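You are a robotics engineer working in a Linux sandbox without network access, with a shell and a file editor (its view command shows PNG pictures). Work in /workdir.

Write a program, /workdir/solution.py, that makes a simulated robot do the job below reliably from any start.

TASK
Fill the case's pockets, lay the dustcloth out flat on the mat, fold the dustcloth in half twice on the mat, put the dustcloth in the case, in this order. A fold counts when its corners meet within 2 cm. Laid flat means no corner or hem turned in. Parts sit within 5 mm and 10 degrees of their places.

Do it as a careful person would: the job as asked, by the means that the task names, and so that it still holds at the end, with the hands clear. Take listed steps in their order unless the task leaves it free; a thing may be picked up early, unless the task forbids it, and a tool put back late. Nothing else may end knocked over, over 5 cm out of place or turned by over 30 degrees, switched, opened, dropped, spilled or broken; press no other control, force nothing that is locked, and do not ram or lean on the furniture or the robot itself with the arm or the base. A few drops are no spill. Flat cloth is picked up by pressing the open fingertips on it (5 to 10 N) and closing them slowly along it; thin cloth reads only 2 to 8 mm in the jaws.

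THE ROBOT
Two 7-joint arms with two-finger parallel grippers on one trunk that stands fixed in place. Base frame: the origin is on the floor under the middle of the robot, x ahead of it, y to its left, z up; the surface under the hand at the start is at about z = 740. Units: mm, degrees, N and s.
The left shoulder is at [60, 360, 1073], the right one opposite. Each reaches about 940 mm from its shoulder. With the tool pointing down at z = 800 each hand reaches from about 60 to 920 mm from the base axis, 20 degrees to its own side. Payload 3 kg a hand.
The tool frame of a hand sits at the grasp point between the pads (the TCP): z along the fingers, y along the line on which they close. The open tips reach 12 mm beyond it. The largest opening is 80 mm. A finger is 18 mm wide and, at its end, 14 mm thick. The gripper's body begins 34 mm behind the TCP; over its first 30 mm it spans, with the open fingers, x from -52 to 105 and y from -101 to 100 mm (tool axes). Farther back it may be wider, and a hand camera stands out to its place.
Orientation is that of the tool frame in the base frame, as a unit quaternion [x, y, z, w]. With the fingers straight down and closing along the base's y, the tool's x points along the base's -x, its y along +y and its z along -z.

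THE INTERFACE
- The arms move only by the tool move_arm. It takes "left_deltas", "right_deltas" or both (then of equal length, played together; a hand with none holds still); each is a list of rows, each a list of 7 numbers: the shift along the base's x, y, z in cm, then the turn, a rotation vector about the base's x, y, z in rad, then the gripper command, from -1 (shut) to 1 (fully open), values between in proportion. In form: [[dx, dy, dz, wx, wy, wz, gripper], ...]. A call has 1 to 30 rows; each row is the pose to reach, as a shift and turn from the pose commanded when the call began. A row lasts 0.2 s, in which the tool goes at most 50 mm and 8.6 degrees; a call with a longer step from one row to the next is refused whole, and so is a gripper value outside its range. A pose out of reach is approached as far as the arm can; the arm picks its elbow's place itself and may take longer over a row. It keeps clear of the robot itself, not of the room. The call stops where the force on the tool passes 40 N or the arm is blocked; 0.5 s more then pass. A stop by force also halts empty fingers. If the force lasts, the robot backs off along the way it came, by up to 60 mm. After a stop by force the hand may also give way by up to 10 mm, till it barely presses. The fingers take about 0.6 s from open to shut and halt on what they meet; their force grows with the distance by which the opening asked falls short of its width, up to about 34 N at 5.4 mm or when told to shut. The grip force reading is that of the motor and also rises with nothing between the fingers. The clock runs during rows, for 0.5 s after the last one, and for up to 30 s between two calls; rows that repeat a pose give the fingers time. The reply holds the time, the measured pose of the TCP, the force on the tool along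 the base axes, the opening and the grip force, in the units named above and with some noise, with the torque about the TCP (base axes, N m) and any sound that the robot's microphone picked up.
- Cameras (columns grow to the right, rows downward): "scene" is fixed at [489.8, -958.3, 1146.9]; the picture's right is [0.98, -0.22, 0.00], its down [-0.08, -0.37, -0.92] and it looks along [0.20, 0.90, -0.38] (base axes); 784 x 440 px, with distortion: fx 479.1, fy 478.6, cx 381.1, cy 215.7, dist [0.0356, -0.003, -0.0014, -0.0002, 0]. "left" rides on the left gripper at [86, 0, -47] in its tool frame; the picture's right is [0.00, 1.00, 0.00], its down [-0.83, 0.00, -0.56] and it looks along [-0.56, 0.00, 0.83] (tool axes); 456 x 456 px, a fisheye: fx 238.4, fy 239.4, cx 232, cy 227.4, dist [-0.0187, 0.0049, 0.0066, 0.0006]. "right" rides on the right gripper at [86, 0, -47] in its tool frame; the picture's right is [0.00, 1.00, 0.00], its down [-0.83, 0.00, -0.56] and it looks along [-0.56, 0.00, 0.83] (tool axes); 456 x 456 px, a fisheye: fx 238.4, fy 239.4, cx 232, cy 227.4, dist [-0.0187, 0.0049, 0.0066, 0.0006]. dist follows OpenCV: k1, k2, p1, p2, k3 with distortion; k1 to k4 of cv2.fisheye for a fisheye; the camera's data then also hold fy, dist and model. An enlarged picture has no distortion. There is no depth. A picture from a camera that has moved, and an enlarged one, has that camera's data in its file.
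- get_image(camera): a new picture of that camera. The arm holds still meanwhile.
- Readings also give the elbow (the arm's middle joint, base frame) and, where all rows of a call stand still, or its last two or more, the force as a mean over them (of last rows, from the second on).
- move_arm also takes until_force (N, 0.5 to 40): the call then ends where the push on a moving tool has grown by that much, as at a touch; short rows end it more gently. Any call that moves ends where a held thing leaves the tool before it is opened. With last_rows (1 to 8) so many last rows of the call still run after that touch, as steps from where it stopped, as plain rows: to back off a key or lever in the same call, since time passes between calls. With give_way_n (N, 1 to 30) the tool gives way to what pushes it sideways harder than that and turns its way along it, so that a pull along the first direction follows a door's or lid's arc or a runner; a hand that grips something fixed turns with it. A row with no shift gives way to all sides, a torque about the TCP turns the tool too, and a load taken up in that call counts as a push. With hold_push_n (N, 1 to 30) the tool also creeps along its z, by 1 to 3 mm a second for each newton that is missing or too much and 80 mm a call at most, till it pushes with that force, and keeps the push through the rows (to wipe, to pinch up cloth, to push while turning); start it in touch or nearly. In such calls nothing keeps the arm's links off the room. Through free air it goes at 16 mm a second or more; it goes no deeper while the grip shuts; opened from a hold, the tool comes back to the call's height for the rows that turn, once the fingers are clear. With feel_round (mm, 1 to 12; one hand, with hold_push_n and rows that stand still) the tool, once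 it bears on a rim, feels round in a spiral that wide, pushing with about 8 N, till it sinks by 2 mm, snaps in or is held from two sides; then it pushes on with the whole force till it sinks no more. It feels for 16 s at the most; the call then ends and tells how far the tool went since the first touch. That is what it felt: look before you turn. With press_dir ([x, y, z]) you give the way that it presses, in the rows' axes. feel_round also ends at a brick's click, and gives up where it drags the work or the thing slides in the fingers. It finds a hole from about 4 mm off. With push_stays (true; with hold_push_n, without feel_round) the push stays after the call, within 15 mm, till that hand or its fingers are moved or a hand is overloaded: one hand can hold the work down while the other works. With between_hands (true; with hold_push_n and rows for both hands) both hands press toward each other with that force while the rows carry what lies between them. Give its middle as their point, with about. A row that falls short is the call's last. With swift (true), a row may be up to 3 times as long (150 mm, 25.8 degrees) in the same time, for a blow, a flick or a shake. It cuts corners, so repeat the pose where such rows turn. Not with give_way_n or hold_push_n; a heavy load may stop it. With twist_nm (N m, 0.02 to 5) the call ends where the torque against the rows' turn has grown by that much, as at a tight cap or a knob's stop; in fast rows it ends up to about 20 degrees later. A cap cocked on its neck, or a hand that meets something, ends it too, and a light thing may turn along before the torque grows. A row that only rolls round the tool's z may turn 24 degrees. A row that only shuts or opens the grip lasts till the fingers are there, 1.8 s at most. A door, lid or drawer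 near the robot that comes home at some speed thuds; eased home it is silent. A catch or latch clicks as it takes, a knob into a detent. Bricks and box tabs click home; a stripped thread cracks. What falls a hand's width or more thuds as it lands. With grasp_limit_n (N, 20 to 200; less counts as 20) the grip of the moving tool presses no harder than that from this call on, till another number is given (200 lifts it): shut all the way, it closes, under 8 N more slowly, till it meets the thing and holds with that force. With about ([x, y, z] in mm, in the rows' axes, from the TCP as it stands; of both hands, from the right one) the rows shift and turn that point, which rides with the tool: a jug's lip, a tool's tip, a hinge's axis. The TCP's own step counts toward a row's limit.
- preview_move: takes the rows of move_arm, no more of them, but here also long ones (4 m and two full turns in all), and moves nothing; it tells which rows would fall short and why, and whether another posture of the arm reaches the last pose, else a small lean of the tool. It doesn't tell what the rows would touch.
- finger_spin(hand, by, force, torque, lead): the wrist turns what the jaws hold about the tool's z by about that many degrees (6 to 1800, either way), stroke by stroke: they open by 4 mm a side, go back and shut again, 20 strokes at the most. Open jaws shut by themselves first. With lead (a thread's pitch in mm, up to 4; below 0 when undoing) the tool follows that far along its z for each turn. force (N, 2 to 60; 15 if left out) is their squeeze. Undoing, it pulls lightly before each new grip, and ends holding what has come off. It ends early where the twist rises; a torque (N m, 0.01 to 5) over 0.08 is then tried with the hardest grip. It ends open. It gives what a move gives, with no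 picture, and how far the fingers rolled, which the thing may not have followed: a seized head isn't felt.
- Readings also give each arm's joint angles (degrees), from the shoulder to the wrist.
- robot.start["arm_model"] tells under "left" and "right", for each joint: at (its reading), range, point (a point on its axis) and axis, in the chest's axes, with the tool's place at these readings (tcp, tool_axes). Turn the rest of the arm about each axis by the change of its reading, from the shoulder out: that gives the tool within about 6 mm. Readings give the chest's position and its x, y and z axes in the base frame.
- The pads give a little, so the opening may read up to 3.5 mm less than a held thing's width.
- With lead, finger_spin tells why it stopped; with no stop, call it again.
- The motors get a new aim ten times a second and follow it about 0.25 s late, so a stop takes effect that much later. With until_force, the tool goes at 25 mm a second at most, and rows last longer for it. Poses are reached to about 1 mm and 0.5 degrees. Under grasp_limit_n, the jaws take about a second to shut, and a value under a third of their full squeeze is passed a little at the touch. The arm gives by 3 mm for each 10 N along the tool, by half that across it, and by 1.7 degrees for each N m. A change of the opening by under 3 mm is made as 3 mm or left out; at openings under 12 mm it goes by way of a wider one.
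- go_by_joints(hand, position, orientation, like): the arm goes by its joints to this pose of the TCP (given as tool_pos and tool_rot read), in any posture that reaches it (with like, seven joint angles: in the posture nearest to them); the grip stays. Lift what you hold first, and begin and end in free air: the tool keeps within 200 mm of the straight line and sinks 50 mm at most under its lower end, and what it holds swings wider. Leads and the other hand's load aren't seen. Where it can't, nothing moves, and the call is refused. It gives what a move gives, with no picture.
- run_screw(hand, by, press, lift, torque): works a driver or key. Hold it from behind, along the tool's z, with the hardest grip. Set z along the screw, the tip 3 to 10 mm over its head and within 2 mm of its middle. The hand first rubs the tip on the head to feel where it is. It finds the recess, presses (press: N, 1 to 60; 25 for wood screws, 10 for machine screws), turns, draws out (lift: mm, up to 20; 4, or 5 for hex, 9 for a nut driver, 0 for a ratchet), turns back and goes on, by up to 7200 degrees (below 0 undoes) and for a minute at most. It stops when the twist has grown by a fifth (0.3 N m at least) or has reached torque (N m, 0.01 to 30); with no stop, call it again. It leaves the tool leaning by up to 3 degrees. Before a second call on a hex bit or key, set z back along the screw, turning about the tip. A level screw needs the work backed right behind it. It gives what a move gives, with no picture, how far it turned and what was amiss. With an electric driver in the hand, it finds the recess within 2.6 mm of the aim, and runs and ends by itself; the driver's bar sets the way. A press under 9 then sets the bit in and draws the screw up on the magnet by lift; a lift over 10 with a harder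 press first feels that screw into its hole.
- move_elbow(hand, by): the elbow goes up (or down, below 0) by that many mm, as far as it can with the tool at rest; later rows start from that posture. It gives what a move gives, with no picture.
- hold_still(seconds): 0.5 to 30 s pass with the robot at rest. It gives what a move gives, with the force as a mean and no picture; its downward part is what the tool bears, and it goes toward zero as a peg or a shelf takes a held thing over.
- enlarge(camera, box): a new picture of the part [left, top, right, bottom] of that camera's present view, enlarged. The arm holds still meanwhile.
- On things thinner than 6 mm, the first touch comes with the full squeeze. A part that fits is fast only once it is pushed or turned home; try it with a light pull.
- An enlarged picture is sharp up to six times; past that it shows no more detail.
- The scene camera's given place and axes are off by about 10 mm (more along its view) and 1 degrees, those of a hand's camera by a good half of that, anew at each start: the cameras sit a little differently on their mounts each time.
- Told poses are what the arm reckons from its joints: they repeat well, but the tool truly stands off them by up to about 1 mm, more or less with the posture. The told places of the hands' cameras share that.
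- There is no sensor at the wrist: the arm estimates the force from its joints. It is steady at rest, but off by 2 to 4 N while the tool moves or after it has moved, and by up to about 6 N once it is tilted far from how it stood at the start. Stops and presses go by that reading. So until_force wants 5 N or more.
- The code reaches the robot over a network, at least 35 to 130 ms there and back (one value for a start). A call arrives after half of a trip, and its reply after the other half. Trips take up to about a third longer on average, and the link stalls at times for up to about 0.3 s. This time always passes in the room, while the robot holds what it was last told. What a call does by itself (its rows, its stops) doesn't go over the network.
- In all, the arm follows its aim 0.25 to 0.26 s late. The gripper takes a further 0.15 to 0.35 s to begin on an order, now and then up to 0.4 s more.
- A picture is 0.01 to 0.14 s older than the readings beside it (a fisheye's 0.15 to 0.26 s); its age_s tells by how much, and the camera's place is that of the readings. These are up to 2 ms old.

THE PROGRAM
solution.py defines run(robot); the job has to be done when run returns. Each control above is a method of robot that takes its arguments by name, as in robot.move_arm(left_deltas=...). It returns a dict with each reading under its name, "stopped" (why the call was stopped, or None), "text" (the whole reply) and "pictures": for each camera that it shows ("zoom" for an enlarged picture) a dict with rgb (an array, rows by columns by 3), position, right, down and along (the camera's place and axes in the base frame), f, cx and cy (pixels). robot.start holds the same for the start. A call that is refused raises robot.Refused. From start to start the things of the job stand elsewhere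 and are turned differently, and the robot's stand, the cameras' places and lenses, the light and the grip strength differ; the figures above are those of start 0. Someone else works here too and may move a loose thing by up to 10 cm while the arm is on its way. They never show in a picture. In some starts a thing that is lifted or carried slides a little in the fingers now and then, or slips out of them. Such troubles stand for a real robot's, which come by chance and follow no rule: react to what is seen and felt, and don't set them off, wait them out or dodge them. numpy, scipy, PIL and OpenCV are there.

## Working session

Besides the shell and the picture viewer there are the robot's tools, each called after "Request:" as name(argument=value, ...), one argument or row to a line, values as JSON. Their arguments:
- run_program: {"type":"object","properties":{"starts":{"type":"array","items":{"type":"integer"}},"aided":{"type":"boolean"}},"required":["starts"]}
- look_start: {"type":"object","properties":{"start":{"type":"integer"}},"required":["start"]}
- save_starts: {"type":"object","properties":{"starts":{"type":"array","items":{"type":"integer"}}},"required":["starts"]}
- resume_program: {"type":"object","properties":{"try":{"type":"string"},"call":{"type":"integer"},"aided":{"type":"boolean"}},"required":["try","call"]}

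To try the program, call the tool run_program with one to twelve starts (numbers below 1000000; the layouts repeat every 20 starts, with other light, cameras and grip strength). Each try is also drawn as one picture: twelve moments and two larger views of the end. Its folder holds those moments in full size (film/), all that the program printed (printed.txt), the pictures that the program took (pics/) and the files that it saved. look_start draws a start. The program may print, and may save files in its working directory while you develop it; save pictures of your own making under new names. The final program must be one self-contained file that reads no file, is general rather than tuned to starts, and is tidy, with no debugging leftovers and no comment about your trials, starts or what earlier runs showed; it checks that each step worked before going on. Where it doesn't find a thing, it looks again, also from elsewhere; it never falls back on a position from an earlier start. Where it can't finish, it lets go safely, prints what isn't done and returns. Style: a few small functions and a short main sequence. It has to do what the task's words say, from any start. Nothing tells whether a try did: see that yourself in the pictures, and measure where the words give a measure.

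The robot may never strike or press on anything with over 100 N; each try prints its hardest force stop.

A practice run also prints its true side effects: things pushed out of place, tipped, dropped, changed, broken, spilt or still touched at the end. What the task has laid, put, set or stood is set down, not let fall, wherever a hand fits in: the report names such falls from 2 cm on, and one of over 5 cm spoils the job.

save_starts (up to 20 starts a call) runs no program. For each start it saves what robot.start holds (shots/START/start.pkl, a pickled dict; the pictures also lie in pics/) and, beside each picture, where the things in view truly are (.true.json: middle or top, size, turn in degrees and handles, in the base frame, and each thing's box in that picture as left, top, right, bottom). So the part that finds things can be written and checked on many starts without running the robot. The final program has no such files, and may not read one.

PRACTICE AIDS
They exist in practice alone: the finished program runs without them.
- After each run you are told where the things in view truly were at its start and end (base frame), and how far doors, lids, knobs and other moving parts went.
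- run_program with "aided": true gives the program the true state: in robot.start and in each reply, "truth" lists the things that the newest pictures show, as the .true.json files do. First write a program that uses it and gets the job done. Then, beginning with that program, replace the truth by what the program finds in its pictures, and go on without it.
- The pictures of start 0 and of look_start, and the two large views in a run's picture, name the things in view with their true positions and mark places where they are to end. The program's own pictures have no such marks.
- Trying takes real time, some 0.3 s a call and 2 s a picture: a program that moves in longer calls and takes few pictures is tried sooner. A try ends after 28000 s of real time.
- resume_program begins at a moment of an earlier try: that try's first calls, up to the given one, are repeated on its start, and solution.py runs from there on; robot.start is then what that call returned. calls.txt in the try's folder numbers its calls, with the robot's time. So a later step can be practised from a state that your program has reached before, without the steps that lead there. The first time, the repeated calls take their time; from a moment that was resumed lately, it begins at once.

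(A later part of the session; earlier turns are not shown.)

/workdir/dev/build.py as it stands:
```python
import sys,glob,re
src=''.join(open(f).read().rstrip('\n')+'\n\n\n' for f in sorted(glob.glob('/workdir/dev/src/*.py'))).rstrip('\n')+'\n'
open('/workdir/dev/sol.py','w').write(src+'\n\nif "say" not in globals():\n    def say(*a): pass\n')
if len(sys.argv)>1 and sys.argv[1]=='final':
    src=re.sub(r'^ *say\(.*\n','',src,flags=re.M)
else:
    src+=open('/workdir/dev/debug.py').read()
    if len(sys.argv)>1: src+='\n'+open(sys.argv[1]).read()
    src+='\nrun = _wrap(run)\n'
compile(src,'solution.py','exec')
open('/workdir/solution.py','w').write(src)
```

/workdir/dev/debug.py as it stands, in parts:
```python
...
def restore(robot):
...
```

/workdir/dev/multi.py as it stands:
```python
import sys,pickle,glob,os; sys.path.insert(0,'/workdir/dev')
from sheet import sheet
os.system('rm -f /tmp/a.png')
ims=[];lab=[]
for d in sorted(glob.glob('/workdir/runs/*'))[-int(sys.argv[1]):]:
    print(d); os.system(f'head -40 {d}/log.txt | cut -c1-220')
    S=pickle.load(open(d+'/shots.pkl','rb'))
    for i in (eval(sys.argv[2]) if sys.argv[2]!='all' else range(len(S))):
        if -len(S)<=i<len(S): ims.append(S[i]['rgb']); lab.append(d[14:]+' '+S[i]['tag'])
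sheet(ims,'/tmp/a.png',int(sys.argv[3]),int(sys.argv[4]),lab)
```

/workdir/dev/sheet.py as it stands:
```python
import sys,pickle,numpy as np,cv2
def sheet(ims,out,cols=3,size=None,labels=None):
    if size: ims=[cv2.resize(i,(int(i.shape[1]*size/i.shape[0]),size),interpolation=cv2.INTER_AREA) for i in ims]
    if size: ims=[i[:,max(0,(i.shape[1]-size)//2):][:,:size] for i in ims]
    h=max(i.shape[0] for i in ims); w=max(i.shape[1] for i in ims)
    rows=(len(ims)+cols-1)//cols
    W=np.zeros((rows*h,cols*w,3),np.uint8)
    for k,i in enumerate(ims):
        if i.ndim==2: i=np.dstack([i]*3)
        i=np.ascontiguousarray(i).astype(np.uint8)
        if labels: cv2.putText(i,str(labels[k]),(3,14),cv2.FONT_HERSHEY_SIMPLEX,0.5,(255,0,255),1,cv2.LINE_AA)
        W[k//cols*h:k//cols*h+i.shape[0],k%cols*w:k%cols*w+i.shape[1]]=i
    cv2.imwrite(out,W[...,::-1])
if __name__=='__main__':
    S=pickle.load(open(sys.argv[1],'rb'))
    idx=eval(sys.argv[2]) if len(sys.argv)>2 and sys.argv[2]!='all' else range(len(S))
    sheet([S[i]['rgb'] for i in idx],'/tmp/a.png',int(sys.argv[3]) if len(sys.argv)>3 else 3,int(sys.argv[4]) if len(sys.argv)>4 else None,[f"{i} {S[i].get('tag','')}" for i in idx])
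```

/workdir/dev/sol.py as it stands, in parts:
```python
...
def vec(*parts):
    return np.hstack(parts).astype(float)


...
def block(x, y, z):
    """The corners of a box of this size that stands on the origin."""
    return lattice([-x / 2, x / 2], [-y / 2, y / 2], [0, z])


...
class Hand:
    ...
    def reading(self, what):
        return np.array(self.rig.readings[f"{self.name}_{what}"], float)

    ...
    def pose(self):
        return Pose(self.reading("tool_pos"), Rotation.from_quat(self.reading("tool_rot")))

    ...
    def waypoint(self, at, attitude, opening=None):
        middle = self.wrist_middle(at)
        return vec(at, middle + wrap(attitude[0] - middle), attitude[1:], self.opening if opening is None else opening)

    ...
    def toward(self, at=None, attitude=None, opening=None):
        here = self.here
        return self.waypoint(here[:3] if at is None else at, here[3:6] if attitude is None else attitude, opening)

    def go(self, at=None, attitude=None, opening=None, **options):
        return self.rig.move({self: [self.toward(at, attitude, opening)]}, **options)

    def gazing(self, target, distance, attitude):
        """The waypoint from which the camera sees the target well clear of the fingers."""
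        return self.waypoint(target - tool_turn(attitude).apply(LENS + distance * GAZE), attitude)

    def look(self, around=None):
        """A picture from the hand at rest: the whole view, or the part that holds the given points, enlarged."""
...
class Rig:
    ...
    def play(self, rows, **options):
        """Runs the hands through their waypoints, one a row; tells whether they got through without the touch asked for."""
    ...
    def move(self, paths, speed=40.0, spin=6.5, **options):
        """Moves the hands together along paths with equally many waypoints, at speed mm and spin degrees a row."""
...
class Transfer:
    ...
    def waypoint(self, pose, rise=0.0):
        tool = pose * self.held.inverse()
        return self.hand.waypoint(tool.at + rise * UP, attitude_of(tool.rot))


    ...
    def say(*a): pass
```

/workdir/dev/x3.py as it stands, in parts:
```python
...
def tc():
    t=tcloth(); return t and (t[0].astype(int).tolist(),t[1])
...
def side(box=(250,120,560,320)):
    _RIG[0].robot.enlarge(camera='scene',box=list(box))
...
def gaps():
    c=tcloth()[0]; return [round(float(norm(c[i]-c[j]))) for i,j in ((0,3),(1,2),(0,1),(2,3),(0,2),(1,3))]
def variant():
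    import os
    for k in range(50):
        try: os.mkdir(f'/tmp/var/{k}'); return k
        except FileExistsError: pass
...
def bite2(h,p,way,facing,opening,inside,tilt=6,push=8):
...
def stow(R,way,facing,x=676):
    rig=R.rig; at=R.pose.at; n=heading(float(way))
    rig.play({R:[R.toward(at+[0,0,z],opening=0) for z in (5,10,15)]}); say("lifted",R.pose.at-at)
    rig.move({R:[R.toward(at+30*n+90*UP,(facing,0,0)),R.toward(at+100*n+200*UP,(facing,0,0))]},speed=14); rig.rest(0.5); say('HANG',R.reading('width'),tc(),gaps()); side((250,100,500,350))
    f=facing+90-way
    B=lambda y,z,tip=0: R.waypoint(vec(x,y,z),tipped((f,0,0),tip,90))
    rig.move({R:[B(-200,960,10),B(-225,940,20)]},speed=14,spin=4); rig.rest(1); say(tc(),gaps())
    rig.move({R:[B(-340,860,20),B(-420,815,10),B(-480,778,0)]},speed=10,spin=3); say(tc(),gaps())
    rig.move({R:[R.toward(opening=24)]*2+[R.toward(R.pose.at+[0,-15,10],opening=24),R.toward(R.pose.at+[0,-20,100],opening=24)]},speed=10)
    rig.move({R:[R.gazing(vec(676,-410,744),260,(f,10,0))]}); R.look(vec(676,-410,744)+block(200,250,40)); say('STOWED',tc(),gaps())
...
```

View /tmp/a.png

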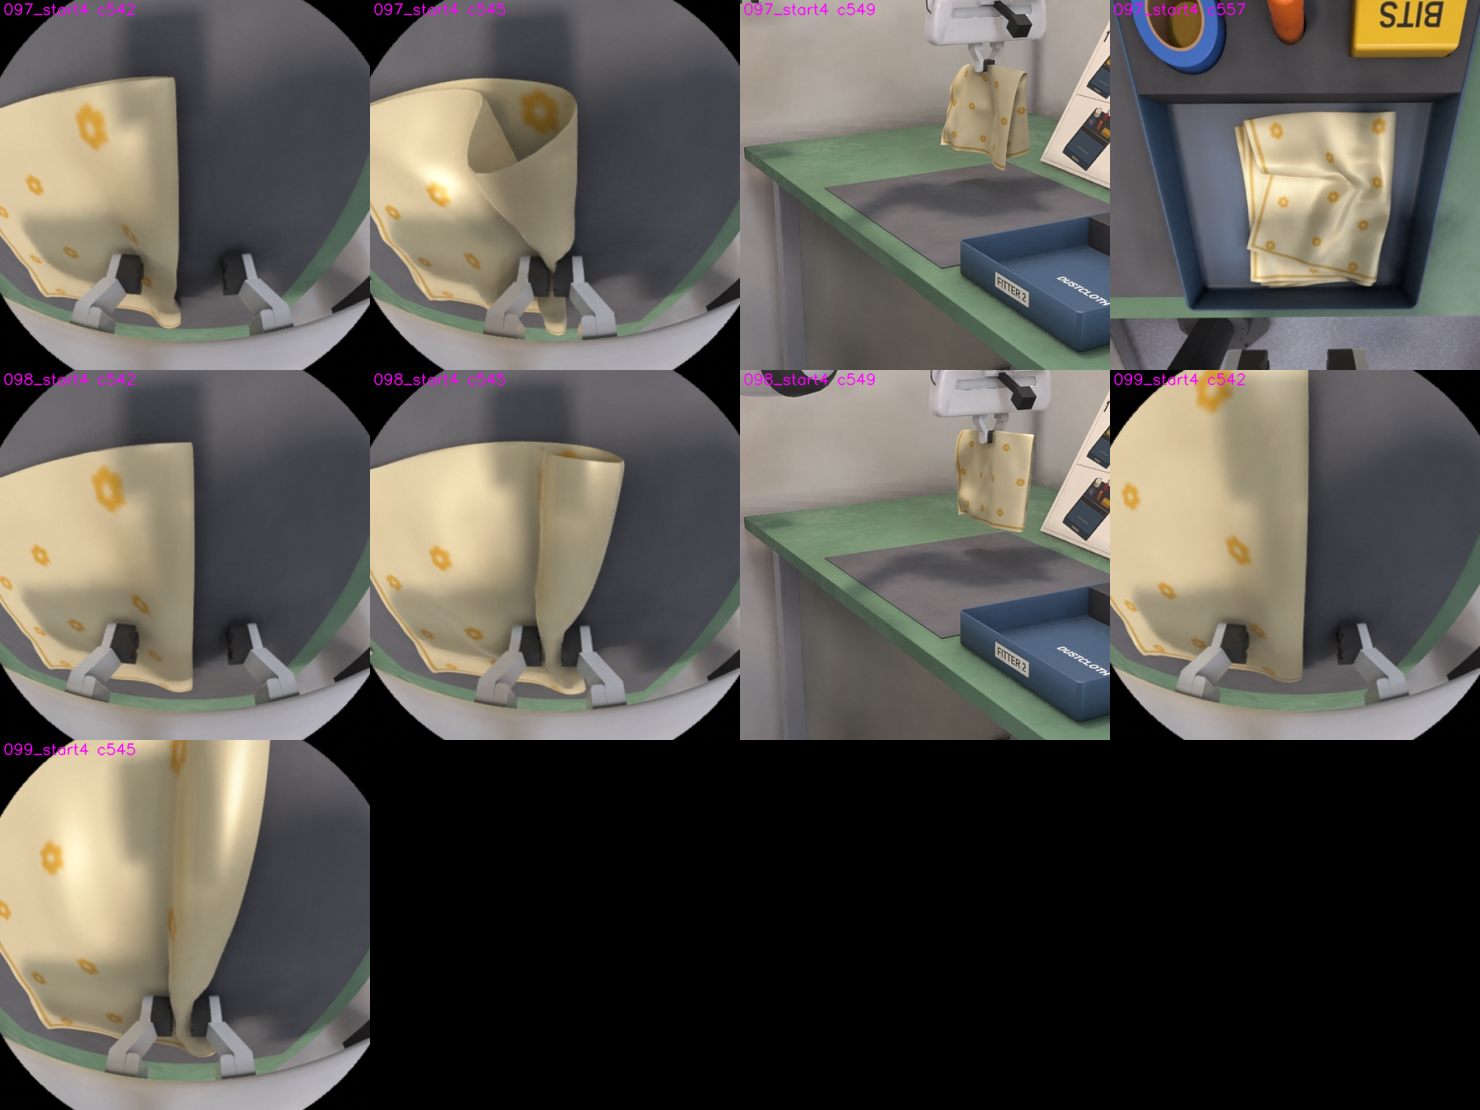

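```bash
cd /workdir; rm -rf /tmp/var; mkdir /tmp/var; sed -i 's|R.toward(at+30\*n+90\*UP,(facing,0,0)),R.toward(at+100\*n+200\*UP,(facing,0,0))|R.toward(at+15*n+90*UP,(facing,0,0)),R.toward(at+40*n+190*UP,(facing,0,0))|; s|B(-200,960,10),B(-225,940,20)|B(-160,955,0),B(-215,945,0)|; s|B(-340,860,20),B(-420,815,10),B(-480,778,0)|B(-340,860,10),B(-420,815,10),B(-480,778,0)|' dev/xp.py; cat dev/xp.py > dev/x3.py; cat >> dev/x3.py <<'EOF'
def run(robot):
    bench=restore(robot); rig=bench.rig; L,R=rig.hands; v=variant(); say('VAR',v)
    R.go(vec(657,-14,900),(-90,0,0))
    y=(-14,5,20)[v]
    bite2(R,vec(657,y,0),0,-90,50,30,tilt=0,push=22)
    stow(R,0,-90,676-(y+14))
EOF
python3 dev/build.py dev/x3.py
```

```text
(no output)
```

Request:
resume_program(
  try="092_start4",
  call=537,
  aided=true,
)

```text
start 4: the program ran to its end; ended at 974 s after 20 calls; force stops 0; side effects: none; picture: runs/100_start4/film.png
truly, at the start (base frame, mm): grease pot middle [625.0, 47.0, 763.0], turned 94.0 degrees; thread lock bottle middle [718.0, 119.0, 782.0], turned 86.0 degrees; tape roll middle [808.0, -160.0, 754.0], turned -58.0 degrees; wax stick middle [802.0, 55.0, 773.0], turned -166.0 degrees; bit box middle [664.0, -173.0, 756.0], turned 96.0 degrees; short screwdriver middle [761.0, -34.0, 756.0], turned -142.0 degrees; dustcloth middle [804.0, 258.0, 764.0], its own corners [[733.0, 298.0, 741.0], [778.0, 188.0, 740.0], [819.0, 167.0, 741.0], [877.0, 369.0, 743.0]], 24% lying open; mat top [745.0, -50.0, 742.0], turned -90.0 degrees; case top [676.0, -410.0, 744.0], turned -90.0 degrees
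truly, at the end (base frame, mm): grease pot middle [888.0, -325.0, 793.0], turned 45.0 degrees; thread lock bottle middle [894.0, -399.0, 812.0], turned 52.0 degrees; tape roll middle [814.0, -332.0, 784.0], turned -87.0 degrees; wax stick middle [814.0, -404.0, 803.0], turned 169.0 degrees; bit box middle [812.0, -482.0, 786.0], turned 90.0 degrees; short screwdriver middle [891.0, -480.0, 794.0], turned 135.0 degrees; dustcloth middle [677.0, -425.0, 751.0], its own corners [[587.0, -357.0, 748.0], [604.0, -361.0, 758.0], [642.0, -359.0, 745.0], [590.0, -367.0, 745.0]], 24% lying open; mat top [745.0, -50.0, 742.0], turned -90.0 degrees; case top [676.0, -410.0, 744.0], turned -90.0 degrees; blue kit case middle [750.0, -410.0, 763.0], turned -90.0 degrees
```

Request:
resume_program(
  try="092_start4",
  call=537,
  aided=true,
)

```text
start 4: the program ran to its end; ended at 974 s after 20 calls; force stops 0; side effects: none; picture: runs/101_start4/film.png
truly, at the start (base frame, mm): grease pot middle [625.0, 47.0, 763.0], turned 94.0 degrees; thread lock bottle middle [718.0, 119.0, 782.0], turned 86.0 degrees; tape roll middle [808.0, -160.0, 754.0], turned -58.0 degrees; wax stick middle [802.0, 55.0, 773.0], turned -166.0 degrees; bit box middle [664.0, -173.0, 756.0], turned 96.0 degrees; short screwdriver middle [761.0, -34.0, 756.0], turned -142.0 degrees; dustcloth middle [804.0, 258.0, 764.0], its own corners [[733.0, 298.0, 741.0], [778.0, 188.0, 740.0], [819.0, 167.0, 741.0], [877.0, 369.0, 743.0]], 24% lying open; mat top [745.0, -50.0, 742.0], turned -90.0 degrees; case top [676.0, -410.0, 744.0], turned -90.0 degrees
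truly, at the end (base frame, mm): grease pot middle [888.0, -325.0, 793.0], turned 45.0 degrees; thread lock bottle middle [894.0, -399.0, 812.0], turned 52.0 degrees; tape roll middle [814.0, -332.0, 784.0], turned -87.0 degrees; wax stick middle [814.0, -404.0, 803.0], turned 169.0 degrees; bit box middle [812.0, -482.0, 786.0], turned 90.0 degrees; short screwdriver middle [891.0, -480.0, 794.0], turned 135.0 degrees; dustcloth middle [672.0, -438.0, 747.0], its own corners [[599.0, -365.0, 754.0], [599.0, -372.0, 756.0], [578.0, -375.0, 747.0], [583.0, -369.0, 750.0]], 27% lying open; mat top [745.0, -50.0, 742.0], turned -90.0 degrees; case top [676.0, -410.0, 744.0], turned -90.0 degrees; blue kit case middle [750.0, -410.0, 763.0], turned -90.0 degrees
```

Request:
resume_program(
  try="092_start4",
  call=537,
  aided=true,
)

```text
start 4: the program ran to its end; ended at 974 s after 20 calls; force stops 0; side effects: none; picture: runs/102_start4/film.png
truly, at the start (base frame, mm): grease pot middle [625.0, 47.0, 763.0], turned 94.0 degrees; thread lock bottle middle [718.0, 119.0, 782.0], turned 86.0 degrees; tape roll middle [808.0, -160.0, 754.0], turned -58.0 degrees; wax stick middle [802.0, 55.0, 773.0], turned -166.0 degrees; bit box middle [664.0, -173.0, 756.0], turned 96.0 degrees; short screwdriver middle [761.0, -34.0, 756.0], turned -142.0 degrees; dustcloth middle [804.0, 258.0, 764.0], its own corners [[733.0, 298.0, 741.0], [778.0, 188.0, 740.0], [819.0, 167.0, 741.0], [877.0, 369.0, 743.0]], 24% lying open; mat top [745.0, -50.0, 742.0], turned -90.0 degrees; case top [676.0, -410.0, 744.0], turned -90.0 degrees
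truly, at the end (base frame, mm): grease pot middle [888.0, -325.0, 793.0], turned 45.0 degrees; thread lock bottle middle [894.0, -399.0, 812.0], turned 52.0 degrees; tape roll middle [814.0, -332.0, 784.0], turned -87.0 degrees; wax stick middle [814.0, -404.0, 803.0], turned 169.0 degrees; bit box middle [812.0, -482.0, 786.0], turned 90.0 degrees; short screwdriver middle [891.0, -480.0, 794.0], turned 135.0 degrees; dustcloth middle [656.0, -426.0, 755.0], its own corners [[580.0, -361.0, 750.0], [590.0, -375.0, 751.0], [579.0, -368.0, 745.0], [582.0, -364.0, 745.0]], 21% lying open; mat top [745.0, -50.0, 742.0], turned -90.0 degrees; case top [676.0, -410.0, 744.0], turned -90.0 degrees; blue kit case middle [750.0, -410.0, 763.0], turned -90.0 degrees
```

```bash
cd /workdir; python3 dev/multi.py 3 all 4 370 | cut -c1-220
```

```text
restored /workdir/runs/092_start4/cpx_537.pkl 0.17320508075684507
[537 t931.9] VAR 0
[543 t944.8] bite 3.6 [24.3  4.8  1.7] ([[807, 70, 751], [802, 68, 756], [801, 69, 743], [801, 71, 743]], 0.23) [10, 13, 7, 2, 10, 13]
[546 t947.1] lifted [-0.4 -5.2  3.8]
[548 t951.7] HANG 2.3 ([[733, 70, 797], [739, 56, 806], [710, 70, 801], [730, 73, 803]], 0.07) [7, 33, 18, 20, 23, 19]
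[551 t959.4] ([[620, -236, 791], [620, -215, 803], [641, -249, 793], [623, -241, 796]], 0.08) [8, 41, 24, 20, 25, 27]
[553 t967.5] ([[587, -357, 748], [603, -361, 756], [641, -359, 745], [590, -367, 745]], 0.22) [11, 40, 18, 52, 54, 18]
[557 t973.6] STOWED ([[587, -357, 748], [604, -361, 758], [642, -359, 745], [590, -367, 745]], 0.24) [11, 40, 20, 53, 55, 20]
real 87 cpu 2
restored /workdir/runs/092_start4/cpx_537.pkl 0.17320508075684507
[537 t931.9] VAR 1
[543 t944.8] bite 11.9 [23.4  3.6  2.1] ([[807, 68, 752], [803, 67, 757], [802, 68, 743], [802, 69, 744]], 0.23) [9, 14, 6, 1, 10, 13]
[546 t947.1] lifted [ 1.5 -3.8  3. ]
[548 t951.8] HANG 10.6 ([[728, 67, 811], [744, 67, 816], [701, 53, 801], [719, 61, 802]], 0.08) [14, 48, 17, 20, 32, 29]
[551 t959.5] ([[619, -209, 794], [621, -205, 804], [609, -240, 800], [605, -222, 798]], 0.08) [20, 37, 11, 19, 33, 24]
[553 t967.4] ([[599, -363, 754], [599, -371, 756], [578, -375, 747], [583, -369, 750]], 0.23) [18, 23, 8, 8, 25, 17]
[557 t973.6] STOWED ([[599, -365, 754], [599, -372, 756], [578, -375, 747], [583, -369, 750]], 0.27) [17, 23, 7, 8, 24, 17]
real 84 cpu 1
restored /workdir/runs/092_start4/cpx_537.pkl 0.17320508075684507
[537 t931.9] VAR 2
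[543 t945.2] bite 2.6 [23.5  5.1  1.9] ([[809, 69, 751], [801, 70, 755], [801, 69, 743], [803, 70, 743]], 0.23) [10, 12, 9, 2, 11, 12]
[546 t947.5] lifted [ 1.5 -4.7  2.8]
[548 t952.2] HANG 2.3 ([[731, 74, 800], [737, 63, 816], [714, 63, 800], [725, 71, 804]], 0.1) [8, 28, 20, 14, 20, 19]
[551 t959.8] ([[594, -210, 798], [607, -201, 814], [605, -227, 799], [597, -216, 802]], 0.1) [8, 30, 22, 14, 20, 22]
[553 t967.8] ([[581, -361, 751], [591, -376, 751], [579, -368, 745], [582, -364, 746]], 0.21) [6, 16, 18, 5, 9, 16]
[557 t973.8] STOWED ([[580, -361, 750], [590, -375, 751], [579, -368, 745], [582, -364, 745]], 0.21) [6, 14, 17, 5, 9, 15]
real 90 cpu 1
/workdir/runs/100_start4
/workdir/runs/101_start4
/workdir/runs/102_start4
```

View /tmp/a.png

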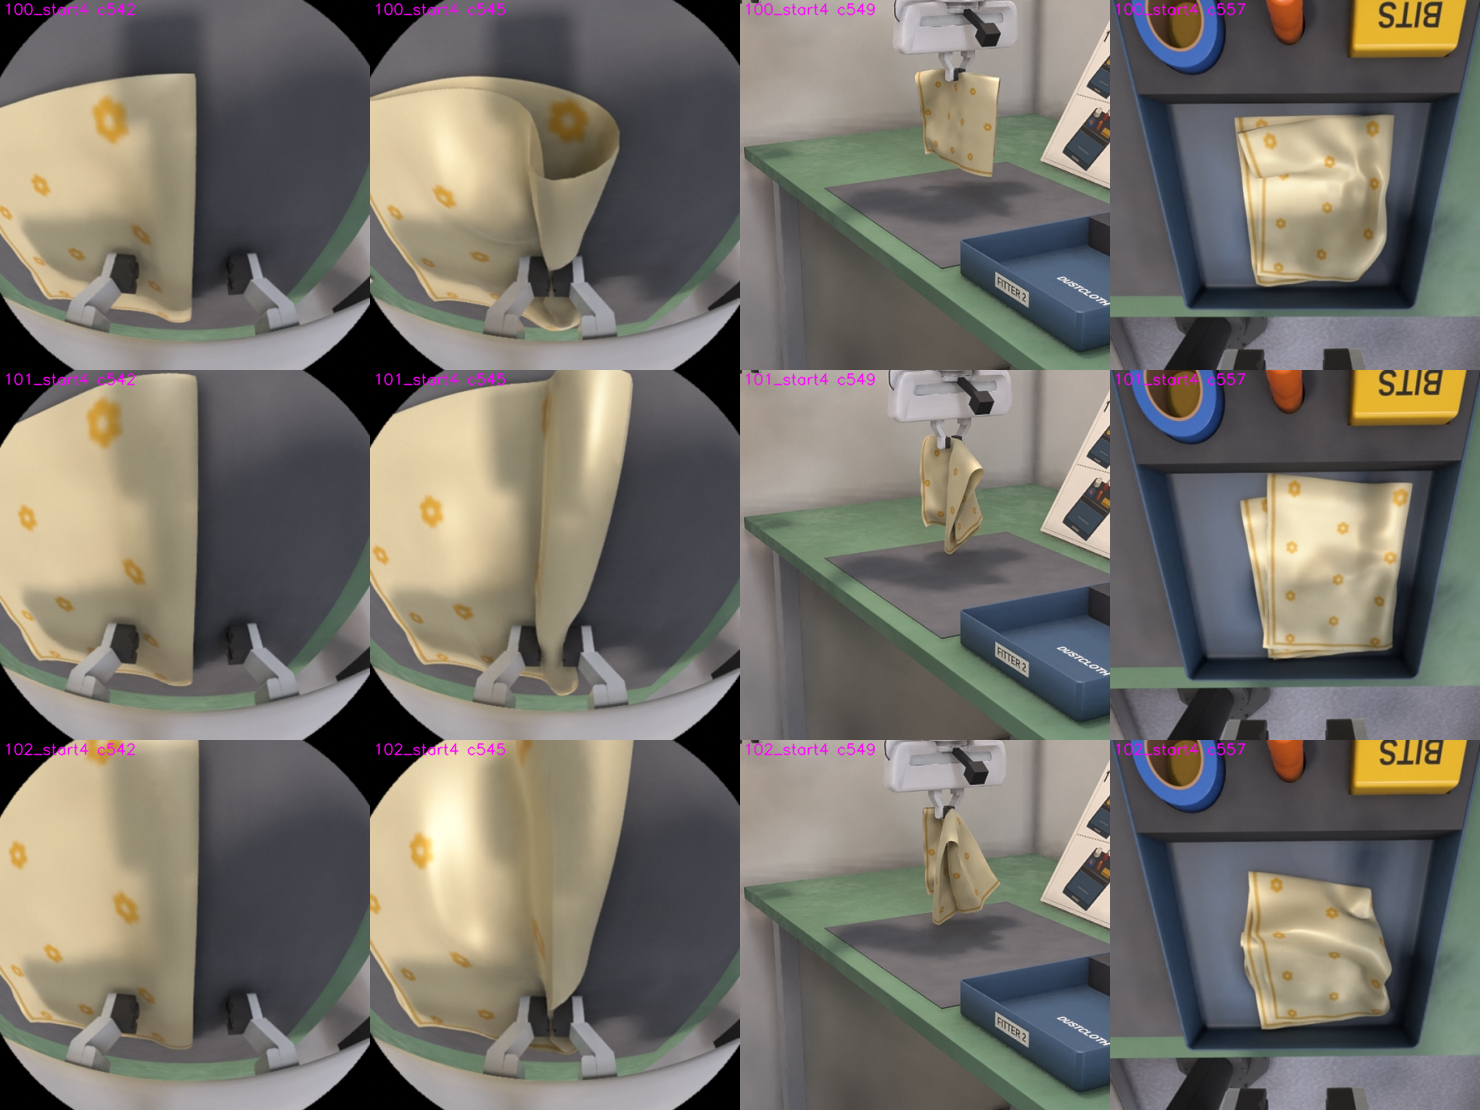

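```bash
cd /workdir; rm -rf /tmp/var; mkdir /tmp/var; cat >> dev/xp.py <<'EOF'
def stow2(R,x=676,z=812,end=-480):
    rig=R.rig; at=R.pose.at; a=(-180,0,0)
    rig.play({R:[R.toward(at+[0,0,z_],opening=0) for z_ in (5,10,15)]}); say("lifted",R.pose.at-at)
    B=lambda x,y,z: R.waypoint(vec(x,y,z),a)
    rig.move({R:[B(at[0]-8,at[1]-15,785),B(x,-170,z-15),B(x,-270,z)]},speed=12); say(R.reading('width'),tc(),gaps()); side((300,180,600,400))
    rig.move({R:[B(x,-390,z)]},speed=10); say(tc(),gaps()); side((300,180,600,400))
    rig.move({R:[B(x,-440,z-12),B(x,end,776)]},speed=10,spin=3); say(tc(),gaps())
    rig.move({R:[R.toward(opening=24)]*2+[R.toward(R.pose.at+[0,-12,10],opening=24),R.toward(R.pose.at+[0,-15,100],opening=24)]},speed=10)
    rig.move({R:[R.gazing(vec(676,-410,744),260,(-180,10,0))]}); R.look(vec(676,-410,744)+block(200,250,40)); say('STOWED',tc(),gaps())
EOF
cat dev/xp.py > dev/x3.py; cat >> dev/x3.py <<'EOF'
def run(robot):
    bench=restore(robot); rig=bench.rig; L,R=rig.hands; v=variant(); say('VAR',v)
    x=(730,748,730)[v]
    R.go(vec(x,-98,900),(-180,0,0))
    bite2(R,vec(x,-98,0),90,-180,50,30,tilt=0,push=22)
    stow2(R,676+(x-730)*0.6,(812,812,840)[v])
EOF
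python3 dev/build.py dev/x3.py
```

```text
(no output)
```

Request:
resume_program(
  try="092_start4",
  call=537,
  aided=true,
)

```text
start 4: the program ran to its end; ended at 967 s after 18 calls; force stops 0; side effects: none; picture: runs/103_start4/film.png
truly, at the start (base frame, mm): grease pot middle [625.0, 47.0, 763.0], turned 94.0 degrees; thread lock bottle middle [718.0, 119.0, 782.0], turned 86.0 degrees; tape roll middle [808.0, -160.0, 754.0], turned -58.0 degrees; wax stick middle [802.0, 55.0, 773.0], turned -166.0 degrees; bit box middle [664.0, -173.0, 756.0], turned 96.0 degrees; short screwdriver middle [761.0, -34.0, 756.0], turned -142.0 degrees; dustcloth middle [804.0, 258.0, 764.0], its own corners [[733.0, 298.0, 741.0], [778.0, 188.0, 740.0], [819.0, 167.0, 741.0], [877.0, 369.0, 743.0]], 24% lying open; mat top [745.0, -50.0, 742.0], turned -90.0 degrees; case top [676.0, -410.0, 744.0], turned -90.0 degrees
truly, at the end (base frame, mm): grease pot middle [888.0, -325.0, 793.0], turned 45.0 degrees; thread lock bottle middle [894.0, -399.0, 812.0], turned 52.0 degrees; tape roll middle [814.0, -332.0, 784.0], turned -87.0 degrees; wax stick middle [814.0, -404.0, 803.0], turned 169.0 degrees; bit box middle [812.0, -482.0, 786.0], turned 90.0 degrees; short screwdriver middle [891.0, -480.0, 794.0], turned 135.0 degrees; dustcloth middle [663.0, -395.0, 751.0], its own corners [[728.0, -326.0, 749.0], [716.0, -338.0, 753.0], [655.0, -289.0, 785.0], [656.0, -371.0, 751.0]], 27% lying open; mat top [745.0, -50.0, 742.0], turned -90.0 degrees; case top [676.0, -410.0, 744.0], turned -90.0 degrees; blue kit case middle [750.0, -410.0, 763.0], turned -90.0 degrees
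```

Request:
resume_program(
  try="092_start4",
  call=537,
  aided=true,
)

```text
start 4: the program ran to its end; ended at 971 s after 18 calls; force stops 0; side effects: none; picture: runs/104_start4/film.png
truly, at the start (base frame, mm): grease pot middle [625.0, 47.0, 763.0], turned 94.0 degrees; thread lock bottle middle [718.0, 119.0, 782.0], turned 86.0 degrees; tape roll middle [808.0, -160.0, 754.0], turned -58.0 degrees; wax stick middle [802.0, 55.0, 773.0], turned -166.0 degrees; bit box middle [664.0, -173.0, 756.0], turned 96.0 degrees; short screwdriver middle [761.0, -34.0, 756.0], turned -142.0 degrees; dustcloth middle [804.0, 258.0, 764.0], its own corners [[733.0, 298.0, 741.0], [778.0, 188.0, 740.0], [819.0, 167.0, 741.0], [877.0, 369.0, 743.0]], 24% lying open; mat top [745.0, -50.0, 742.0], turned -90.0 degrees; case top [676.0, -410.0, 744.0], turned -90.0 degrees
truly, at the end (base frame, mm): grease pot middle [888.0, -325.0, 793.0], turned 45.0 degrees; thread lock bottle middle [894.0, -399.0, 812.0], turned 52.0 degrees; tape roll middle [814.0, -332.0, 784.0], turned -87.0 degrees; wax stick middle [814.0, -404.0, 803.0], turned 169.0 degrees; bit box middle [812.0, -482.0, 786.0], turned 90.0 degrees; short screwdriver middle [891.0, -480.0, 794.0], turned 135.0 degrees; dustcloth middle [674.0, -383.0, 753.0], its own corners [[764.0, -349.0, 745.0], [752.0, -372.0, 750.0], [623.0, -292.0, 809.0], [624.0, -309.0, 798.0]], 27% lying open; mat top [745.0, -50.0, 742.0], turned -90.0 degrees; case top [676.0, -410.0, 744.0], turned -90.0 degrees; blue kit case middle [750.0, -410.0, 763.0], turned -90.0 degrees
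```

```bash
cd /workdir; python3 dev/multi.py 2 all 5 320 | cut -c1-220
```

```text
restored /workdir/runs/092_start4/cpx_537.pkl 0.17320508075684507
[537 t931.9] VAR 0
[543 t947.4] bite 4.6 [ 3.9 22.3  1.9] ([[806, 68, 752], [801, 66, 757], [801, 68, 743], [802, 69, 744]], 0.25) [9, 14, 7, 2, 10, 13]
[546 t949.7] lifted [-4.1  2.2  1.3]
[547 t954.5] 3.0 ([[739, -136, 745], [722, -150, 749], [700, -77, 743], [699, -80, 753]], 0.24) [69, 76, 22, 10, 71, 74]
[549 t957.8] ([[730, -250, 761], [716, -255, 775], [662, -186, 743], [665, -191, 749]], 0.23) [89, 93, 20, 8, 95, 86]
[551 t960.6] ([[728, -327, 748], [715, -339, 752], [655, -289, 786], [657, -373, 751]], 0.25) [85, 85, 18, 91, 91, 67]
[555 t966.6] STOWED ([[728, -326, 749], [716, -338, 753], [655, -289, 785], [656, -371, 751]], 0.27) [85, 85, 17, 89, 89, 69]
real 63 cpu 2
restored /workdir/runs/092_start4/cpx_537.pkl 0.17320508075684507
[537 t931.9] VAR 1
[543 t947.4] bite 2.3 [ 3.7 23.6  1.9] ([[806, 67, 754], [797, 61, 755], [801, 68, 743], [801, 69, 745]], 0.24) [10, 14, 11, 2, 12, 13]
[546 t949.7] lifted [-4.7  2.3  1.4]
[547 t954.5] 2.3 ([[782, -157, 757], [762, -178, 757], [680, -26, 743], [687, -35, 750]], 0.23) [155, 173, 29, 13, 167, 162]
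[549 t957.5] ([[769, -262, 776], [754, -283, 790], [632, -151, 743], [642, -158, 749]], 0.24) [166, 186, 29, 14, 179, 173]
[551 t960.4] ([[764, -348, 746], [752, -373, 750], [637, -256, 808], [641, -276, 815]], 0.25) [158, 174, 28, 22, 169, 161]
[555 t970.8] STOWED ([[764, -349, 745], [752, -372, 750], [623, -292, 809], [624, -309, 798]], 0.27) [155, 163, 26, 20, 165, 151]
real 72 cpu 2
/workdir/runs/103_start4
/workdir/runs/104_start4
```

View /tmp/a.png

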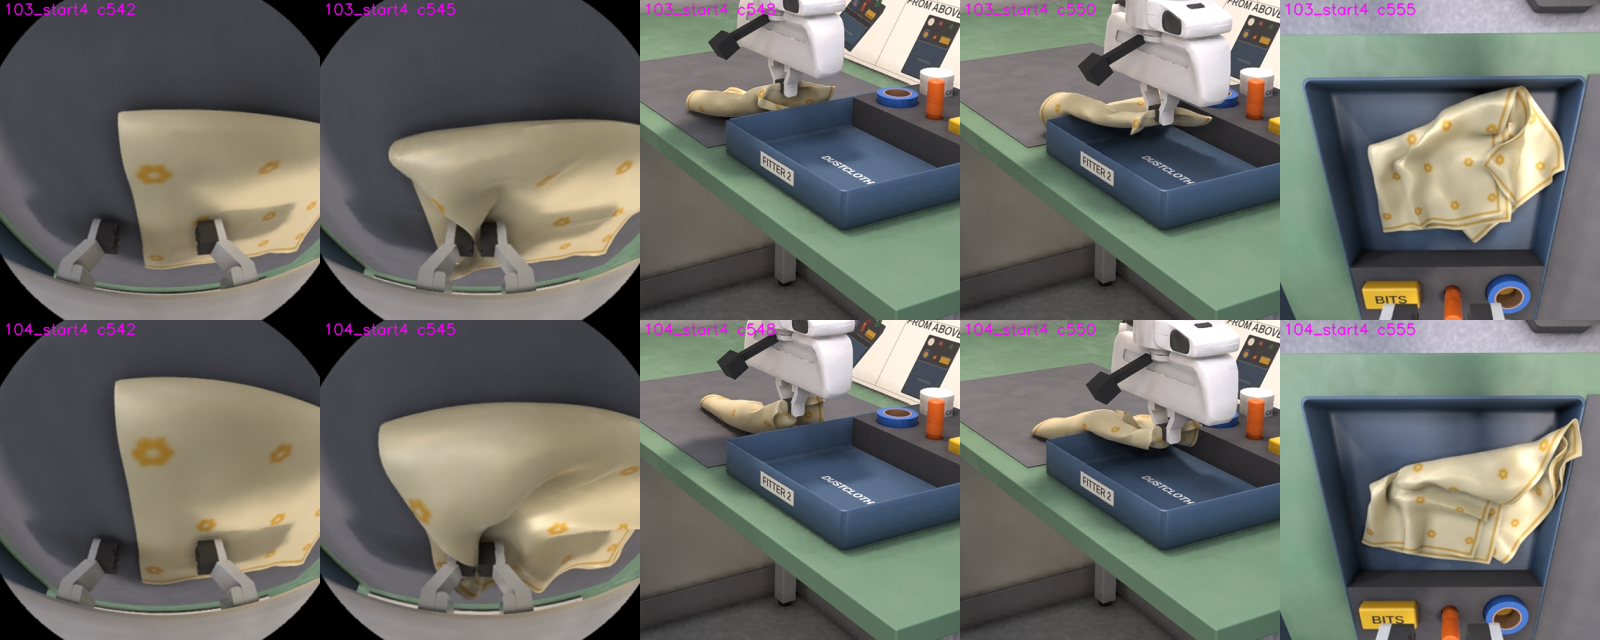

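```bash
cd /workdir; rm -rf /tmp/var; mkdir /tmp/var; cat dev/xp.py > dev/x3.py; cat >> dev/x3.py <<'EOF'
def run(robot):
    bench=restore(robot); rig=bench.rig; L,R=rig.hands; v=variant(); say('VAR',v)
    R.go(vec(657,-14,900),(-90,0,0))
    y=(25,35,45)[v]
    bite2(R,vec(657,y,0),0,-90,50,30,tilt=0,push=22)
    stow(R,0,-90,604+69-y)
EOF
python3 dev/build.py dev/x3.py
```

```text
(no output)
```

Request:
resume_program(
  try="092_start4",
  call=537,
  aided=true,
)

```text
start 4: the program ran to its end; ended at 974 s after 20 calls; force stops 0; side effects: none; picture: runs/105_start4/film.png
truly, at the start (base frame, mm): grease pot middle [625.0, 47.0, 763.0], turned 94.0 degrees; thread lock bottle middle [718.0, 119.0, 782.0], turned 86.0 degrees; tape roll middle [808.0, -160.0, 754.0], turned -58.0 degrees; wax stick middle [802.0, 55.0, 773.0], turned -166.0 degrees; bit box middle [664.0, -173.0, 756.0], turned 96.0 degrees; short screwdriver middle [761.0, -34.0, 756.0], turned -142.0 degrees; dustcloth middle [804.0, 258.0, 764.0], its own corners [[733.0, 298.0, 741.0], [778.0, 188.0, 740.0], [819.0, 167.0, 741.0], [877.0, 369.0, 743.0]], 24% lying open; mat top [745.0, -50.0, 742.0], turned -90.0 degrees; case top [676.0, -410.0, 744.0], turned -90.0 degrees
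truly, at the end (base frame, mm): grease pot middle [888.0, -325.0, 793.0], turned 45.0 degrees; thread lock bottle middle [894.0, -399.0, 812.0], turned 52.0 degrees; tape roll middle [814.0, -332.0, 784.0], turned -87.0 degrees; wax stick middle [814.0, -404.0, 803.0], turned 169.0 degrees; bit box middle [812.0, -482.0, 786.0], turned 90.0 degrees; short screwdriver middle [891.0, -480.0, 794.0], turned 135.0 degrees; dustcloth middle [672.0, -424.0, 748.0], its own corners [[578.0, -369.0, 764.0], [578.0, -384.0, 759.0], [583.0, -371.0, 745.0], [582.0, -368.0, 746.0]], 26% lying open; mat top [745.0, -50.0, 742.0], turned -90.0 degrees; case top [676.0, -410.0, 744.0], turned -90.0 degrees; blue kit case middle [750.0, -410.0, 763.0], turned -90.0 degrees
```

Request:
resume_program(
  try="092_start4",
  call=537,
  aided=true,
)

```text
start 4: the program ran to its end; ended at 974 s after 20 calls; force stops 0; side effects: none; picture: runs/106_start4/film.png
truly, at the start (base frame, mm): grease pot middle [625.0, 47.0, 763.0], turned 94.0 degrees; thread lock bottle middle [718.0, 119.0, 782.0], turned 86.0 degrees; tape roll middle [808.0, -160.0, 754.0], turned -58.0 degrees; wax stick middle [802.0, 55.0, 773.0], turned -166.0 degrees; bit box middle [664.0, -173.0, 756.0], turned 96.0 degrees; short screwdriver middle [761.0, -34.0, 756.0], turned -142.0 degrees; dustcloth middle [804.0, 258.0, 764.0], its own corners [[733.0, 298.0, 741.0], [778.0, 188.0, 740.0], [819.0, 167.0, 741.0], [877.0, 369.0, 743.0]], 24% lying open; mat top [745.0, -50.0, 742.0], turned -90.0 degrees; case top [676.0, -410.0, 744.0], turned -90.0 degrees
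truly, at the end (base frame, mm): grease pot middle [888.0, -325.0, 793.0], turned 45.0 degrees; thread lock bottle middle [894.0, -399.0, 812.0], turned 52.0 degrees; tape roll middle [814.0, -332.0, 784.0], turned -87.0 degrees; wax stick middle [814.0, -404.0, 803.0], turned 169.0 degrees; bit box middle [812.0, -482.0, 786.0], turned 90.0 degrees; short screwdriver middle [891.0, -480.0, 794.0], turned 135.0 degrees; dustcloth middle [650.0, -424.0, 755.0], its own corners [[578.0, -367.0, 751.0], [595.0, -377.0, 755.0], [580.0, -373.0, 745.0], [583.0, -368.0, 747.0]], 18% lying open; mat top [745.0, -50.0, 742.0], turned -90.0 degrees; case top [676.0, -410.0, 744.0], turned -90.0 degrees; blue kit case middle [750.0, -410.0, 763.0], turned -90.0 degrees
```

Request:
resume_program(
  try="092_start4",
  call=537,
  aided=true,
)

```text
start 4: the program ran to its end; ended at 974 s after 20 calls; force stops 0; side effects: none; picture: runs/107_start4/film.png
truly, at the start (base frame, mm): grease pot middle [625.0, 47.0, 763.0], turned 94.0 degrees; thread lock bottle middle [718.0, 119.0, 782.0], turned 86.0 degrees; tape roll middle [808.0, -160.0, 754.0], turned -58.0 degrees; wax stick middle [802.0, 55.0, 773.0], turned -166.0 degrees; bit box middle [664.0, -173.0, 756.0], turned 96.0 degrees; short screwdriver middle [761.0, -34.0, 756.0], turned -142.0 degrees; dustcloth middle [804.0, 258.0, 764.0], its own corners [[733.0, 298.0, 741.0], [778.0, 188.0, 740.0], [819.0, 167.0, 741.0], [877.0, 369.0, 743.0]], 24% lying open; mat top [745.0, -50.0, 742.0], turned -90.0 degrees; case top [676.0, -410.0, 744.0], turned -90.0 degrees
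truly, at the end (base frame, mm): grease pot middle [888.0, -325.0, 793.0], turned 45.0 degrees; thread lock bottle middle [894.0, -399.0, 812.0], turned 52.0 degrees; tape roll middle [814.0, -332.0, 784.0], turned -87.0 degrees; wax stick middle [814.0, -404.0, 803.0], turned 169.0 degrees; bit box middle [812.0, -482.0, 786.0], turned 90.0 degrees; short screwdriver middle [891.0, -480.0, 794.0], turned 135.0 degrees; dustcloth middle [651.0, -417.0, 753.0], its own corners [[578.0, -371.0, 762.0], [578.0, -399.0, 770.0], [595.0, -370.0, 745.0], [579.0, -370.0, 750.0]], 18% lying open; mat top [745.0, -50.0, 742.0], turned -90.0 degrees; case top [676.0, -410.0, 744.0], turned -90.0 degrees; blue kit case middle [750.0, -410.0, 763.0], turned -90.0 degrees
```

```bash
cd /workdir; python3 dev/multi.py 3 all 4 340 | cut -c1-220
```

```text
restored /workdir/runs/092_start4/cpx_537.pkl 0.17320508075684507
[537 t931.9] VAR 0
[543 t944.9] bite 9.9 [23.2  3.3  1.8] ([[807, 69, 751], [802, 68, 756], [801, 68, 743], [802, 70, 743]], 0.24) [9, 13, 7, 2, 10, 13]
[546 t947.2] lifted [ 1.4 -3.6  4.3]
[548 t951.8] HANG 2.6 ([[720, 77, 801], [730, 76, 818], [701, 66, 805], [714, 73, 806]], 0.09) [9, 33, 20, 15, 22, 20]
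[551 t959.4] ([[601, -222, 800], [602, -214, 816], [615, -236, 803], [606, -226, 804]], 0.09) [8, 29, 18, 13, 20, 17]
[553 t967.4] ([[578, -370, 764], [578, -385, 759], [582, -372, 745], [582, -369, 746]], 0.24) [18, 20, 16, 3, 20, 21]
[557 t973.5] STOWED ([[578, -369, 764], [578, -384, 759], [583, -371, 745], [582, -368, 746]], 0.26) [18, 20, 16, 3, 20, 21]
real 78 cpu 2
restored /workdir/runs/092_start4/cpx_537.pkl 0.17320508075684507
[537 t931.9] VAR 1
[543 t945.0] bite 3.6 [22.3  4.4  1.9] ([[807, 70, 751], [799, 70, 755], [801, 68, 743], [803, 70, 743]], 0.23) [9, 12, 9, 3, 10, 13]
[546 t947.2] lifted [ 2.9 -5.7  3.7]
[548 t951.9] HANG 2.6 ([[732, 86, 804], [743, 72, 820], [713, 80, 806], [726, 82, 807]], 0.1) [8, 34, 24, 13, 20, 24]
[551 t959.6] ([[592, -206, 802], [609, -192, 818], [597, -226, 804], [596, -212, 805]], 0.11) [8, 39, 27, 14, 21, 27]
[553 t967.5] ([[578, -368, 751], [596, -379, 755], [580, -373, 745], [583, -368, 747]], 0.17) [6, 20, 21, 6, 8, 19]
[557 t973.7] STOWED ([[578, -367, 751], [595, -377, 755], [580, -373, 745], [583, -368, 747]], 0.18) [6, 18, 20, 6, 9, 17]
real 89 cpu 2
restored /workdir/runs/092_start4/cpx_537.pkl 0.17320508075684507
[537 t931.9] VAR 2
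[543 t944.9] bite 10.6 [23.   3.2  2.1] ([[808, 69, 751], [803, 67, 756], [801, 68, 743], [802, 70, 743]], 0.24) [10, 13, 7, 2, 11, 13]
[546 t947.2] lifted [ 1.  -3.3  4. ]
[548 t952.0] HANG 3.0 ([[738, 93, 805], [739, 92, 828], [709, 78, 807], [729, 86, 805]], 0.1) [11, 39, 23, 22, 33, 26]
[551 t959.7] ([[577, -198, 806], [582, -192, 829], [598, -231, 806], [582, -207, 807]], 0.1) [10, 48, 24, 29, 39, 27]
[553 t967.6] ([[578, -371, 762], [578, -399, 769], [595, -370, 745], [579, -370, 750]], 0.17) [12, 41, 29, 17, 24, 35]
[557 t973.6] STOWED ([[578, -371, 762], [578, -399, 770], [595, -370, 745], [579, -370, 750]], 0.18) [12, 42, 29, 17, 24, 35]
real 85 cpu 2
/workdir/runs/105_start4
/workdir/runs/106_start4
/workdir/runs/107_start4
```

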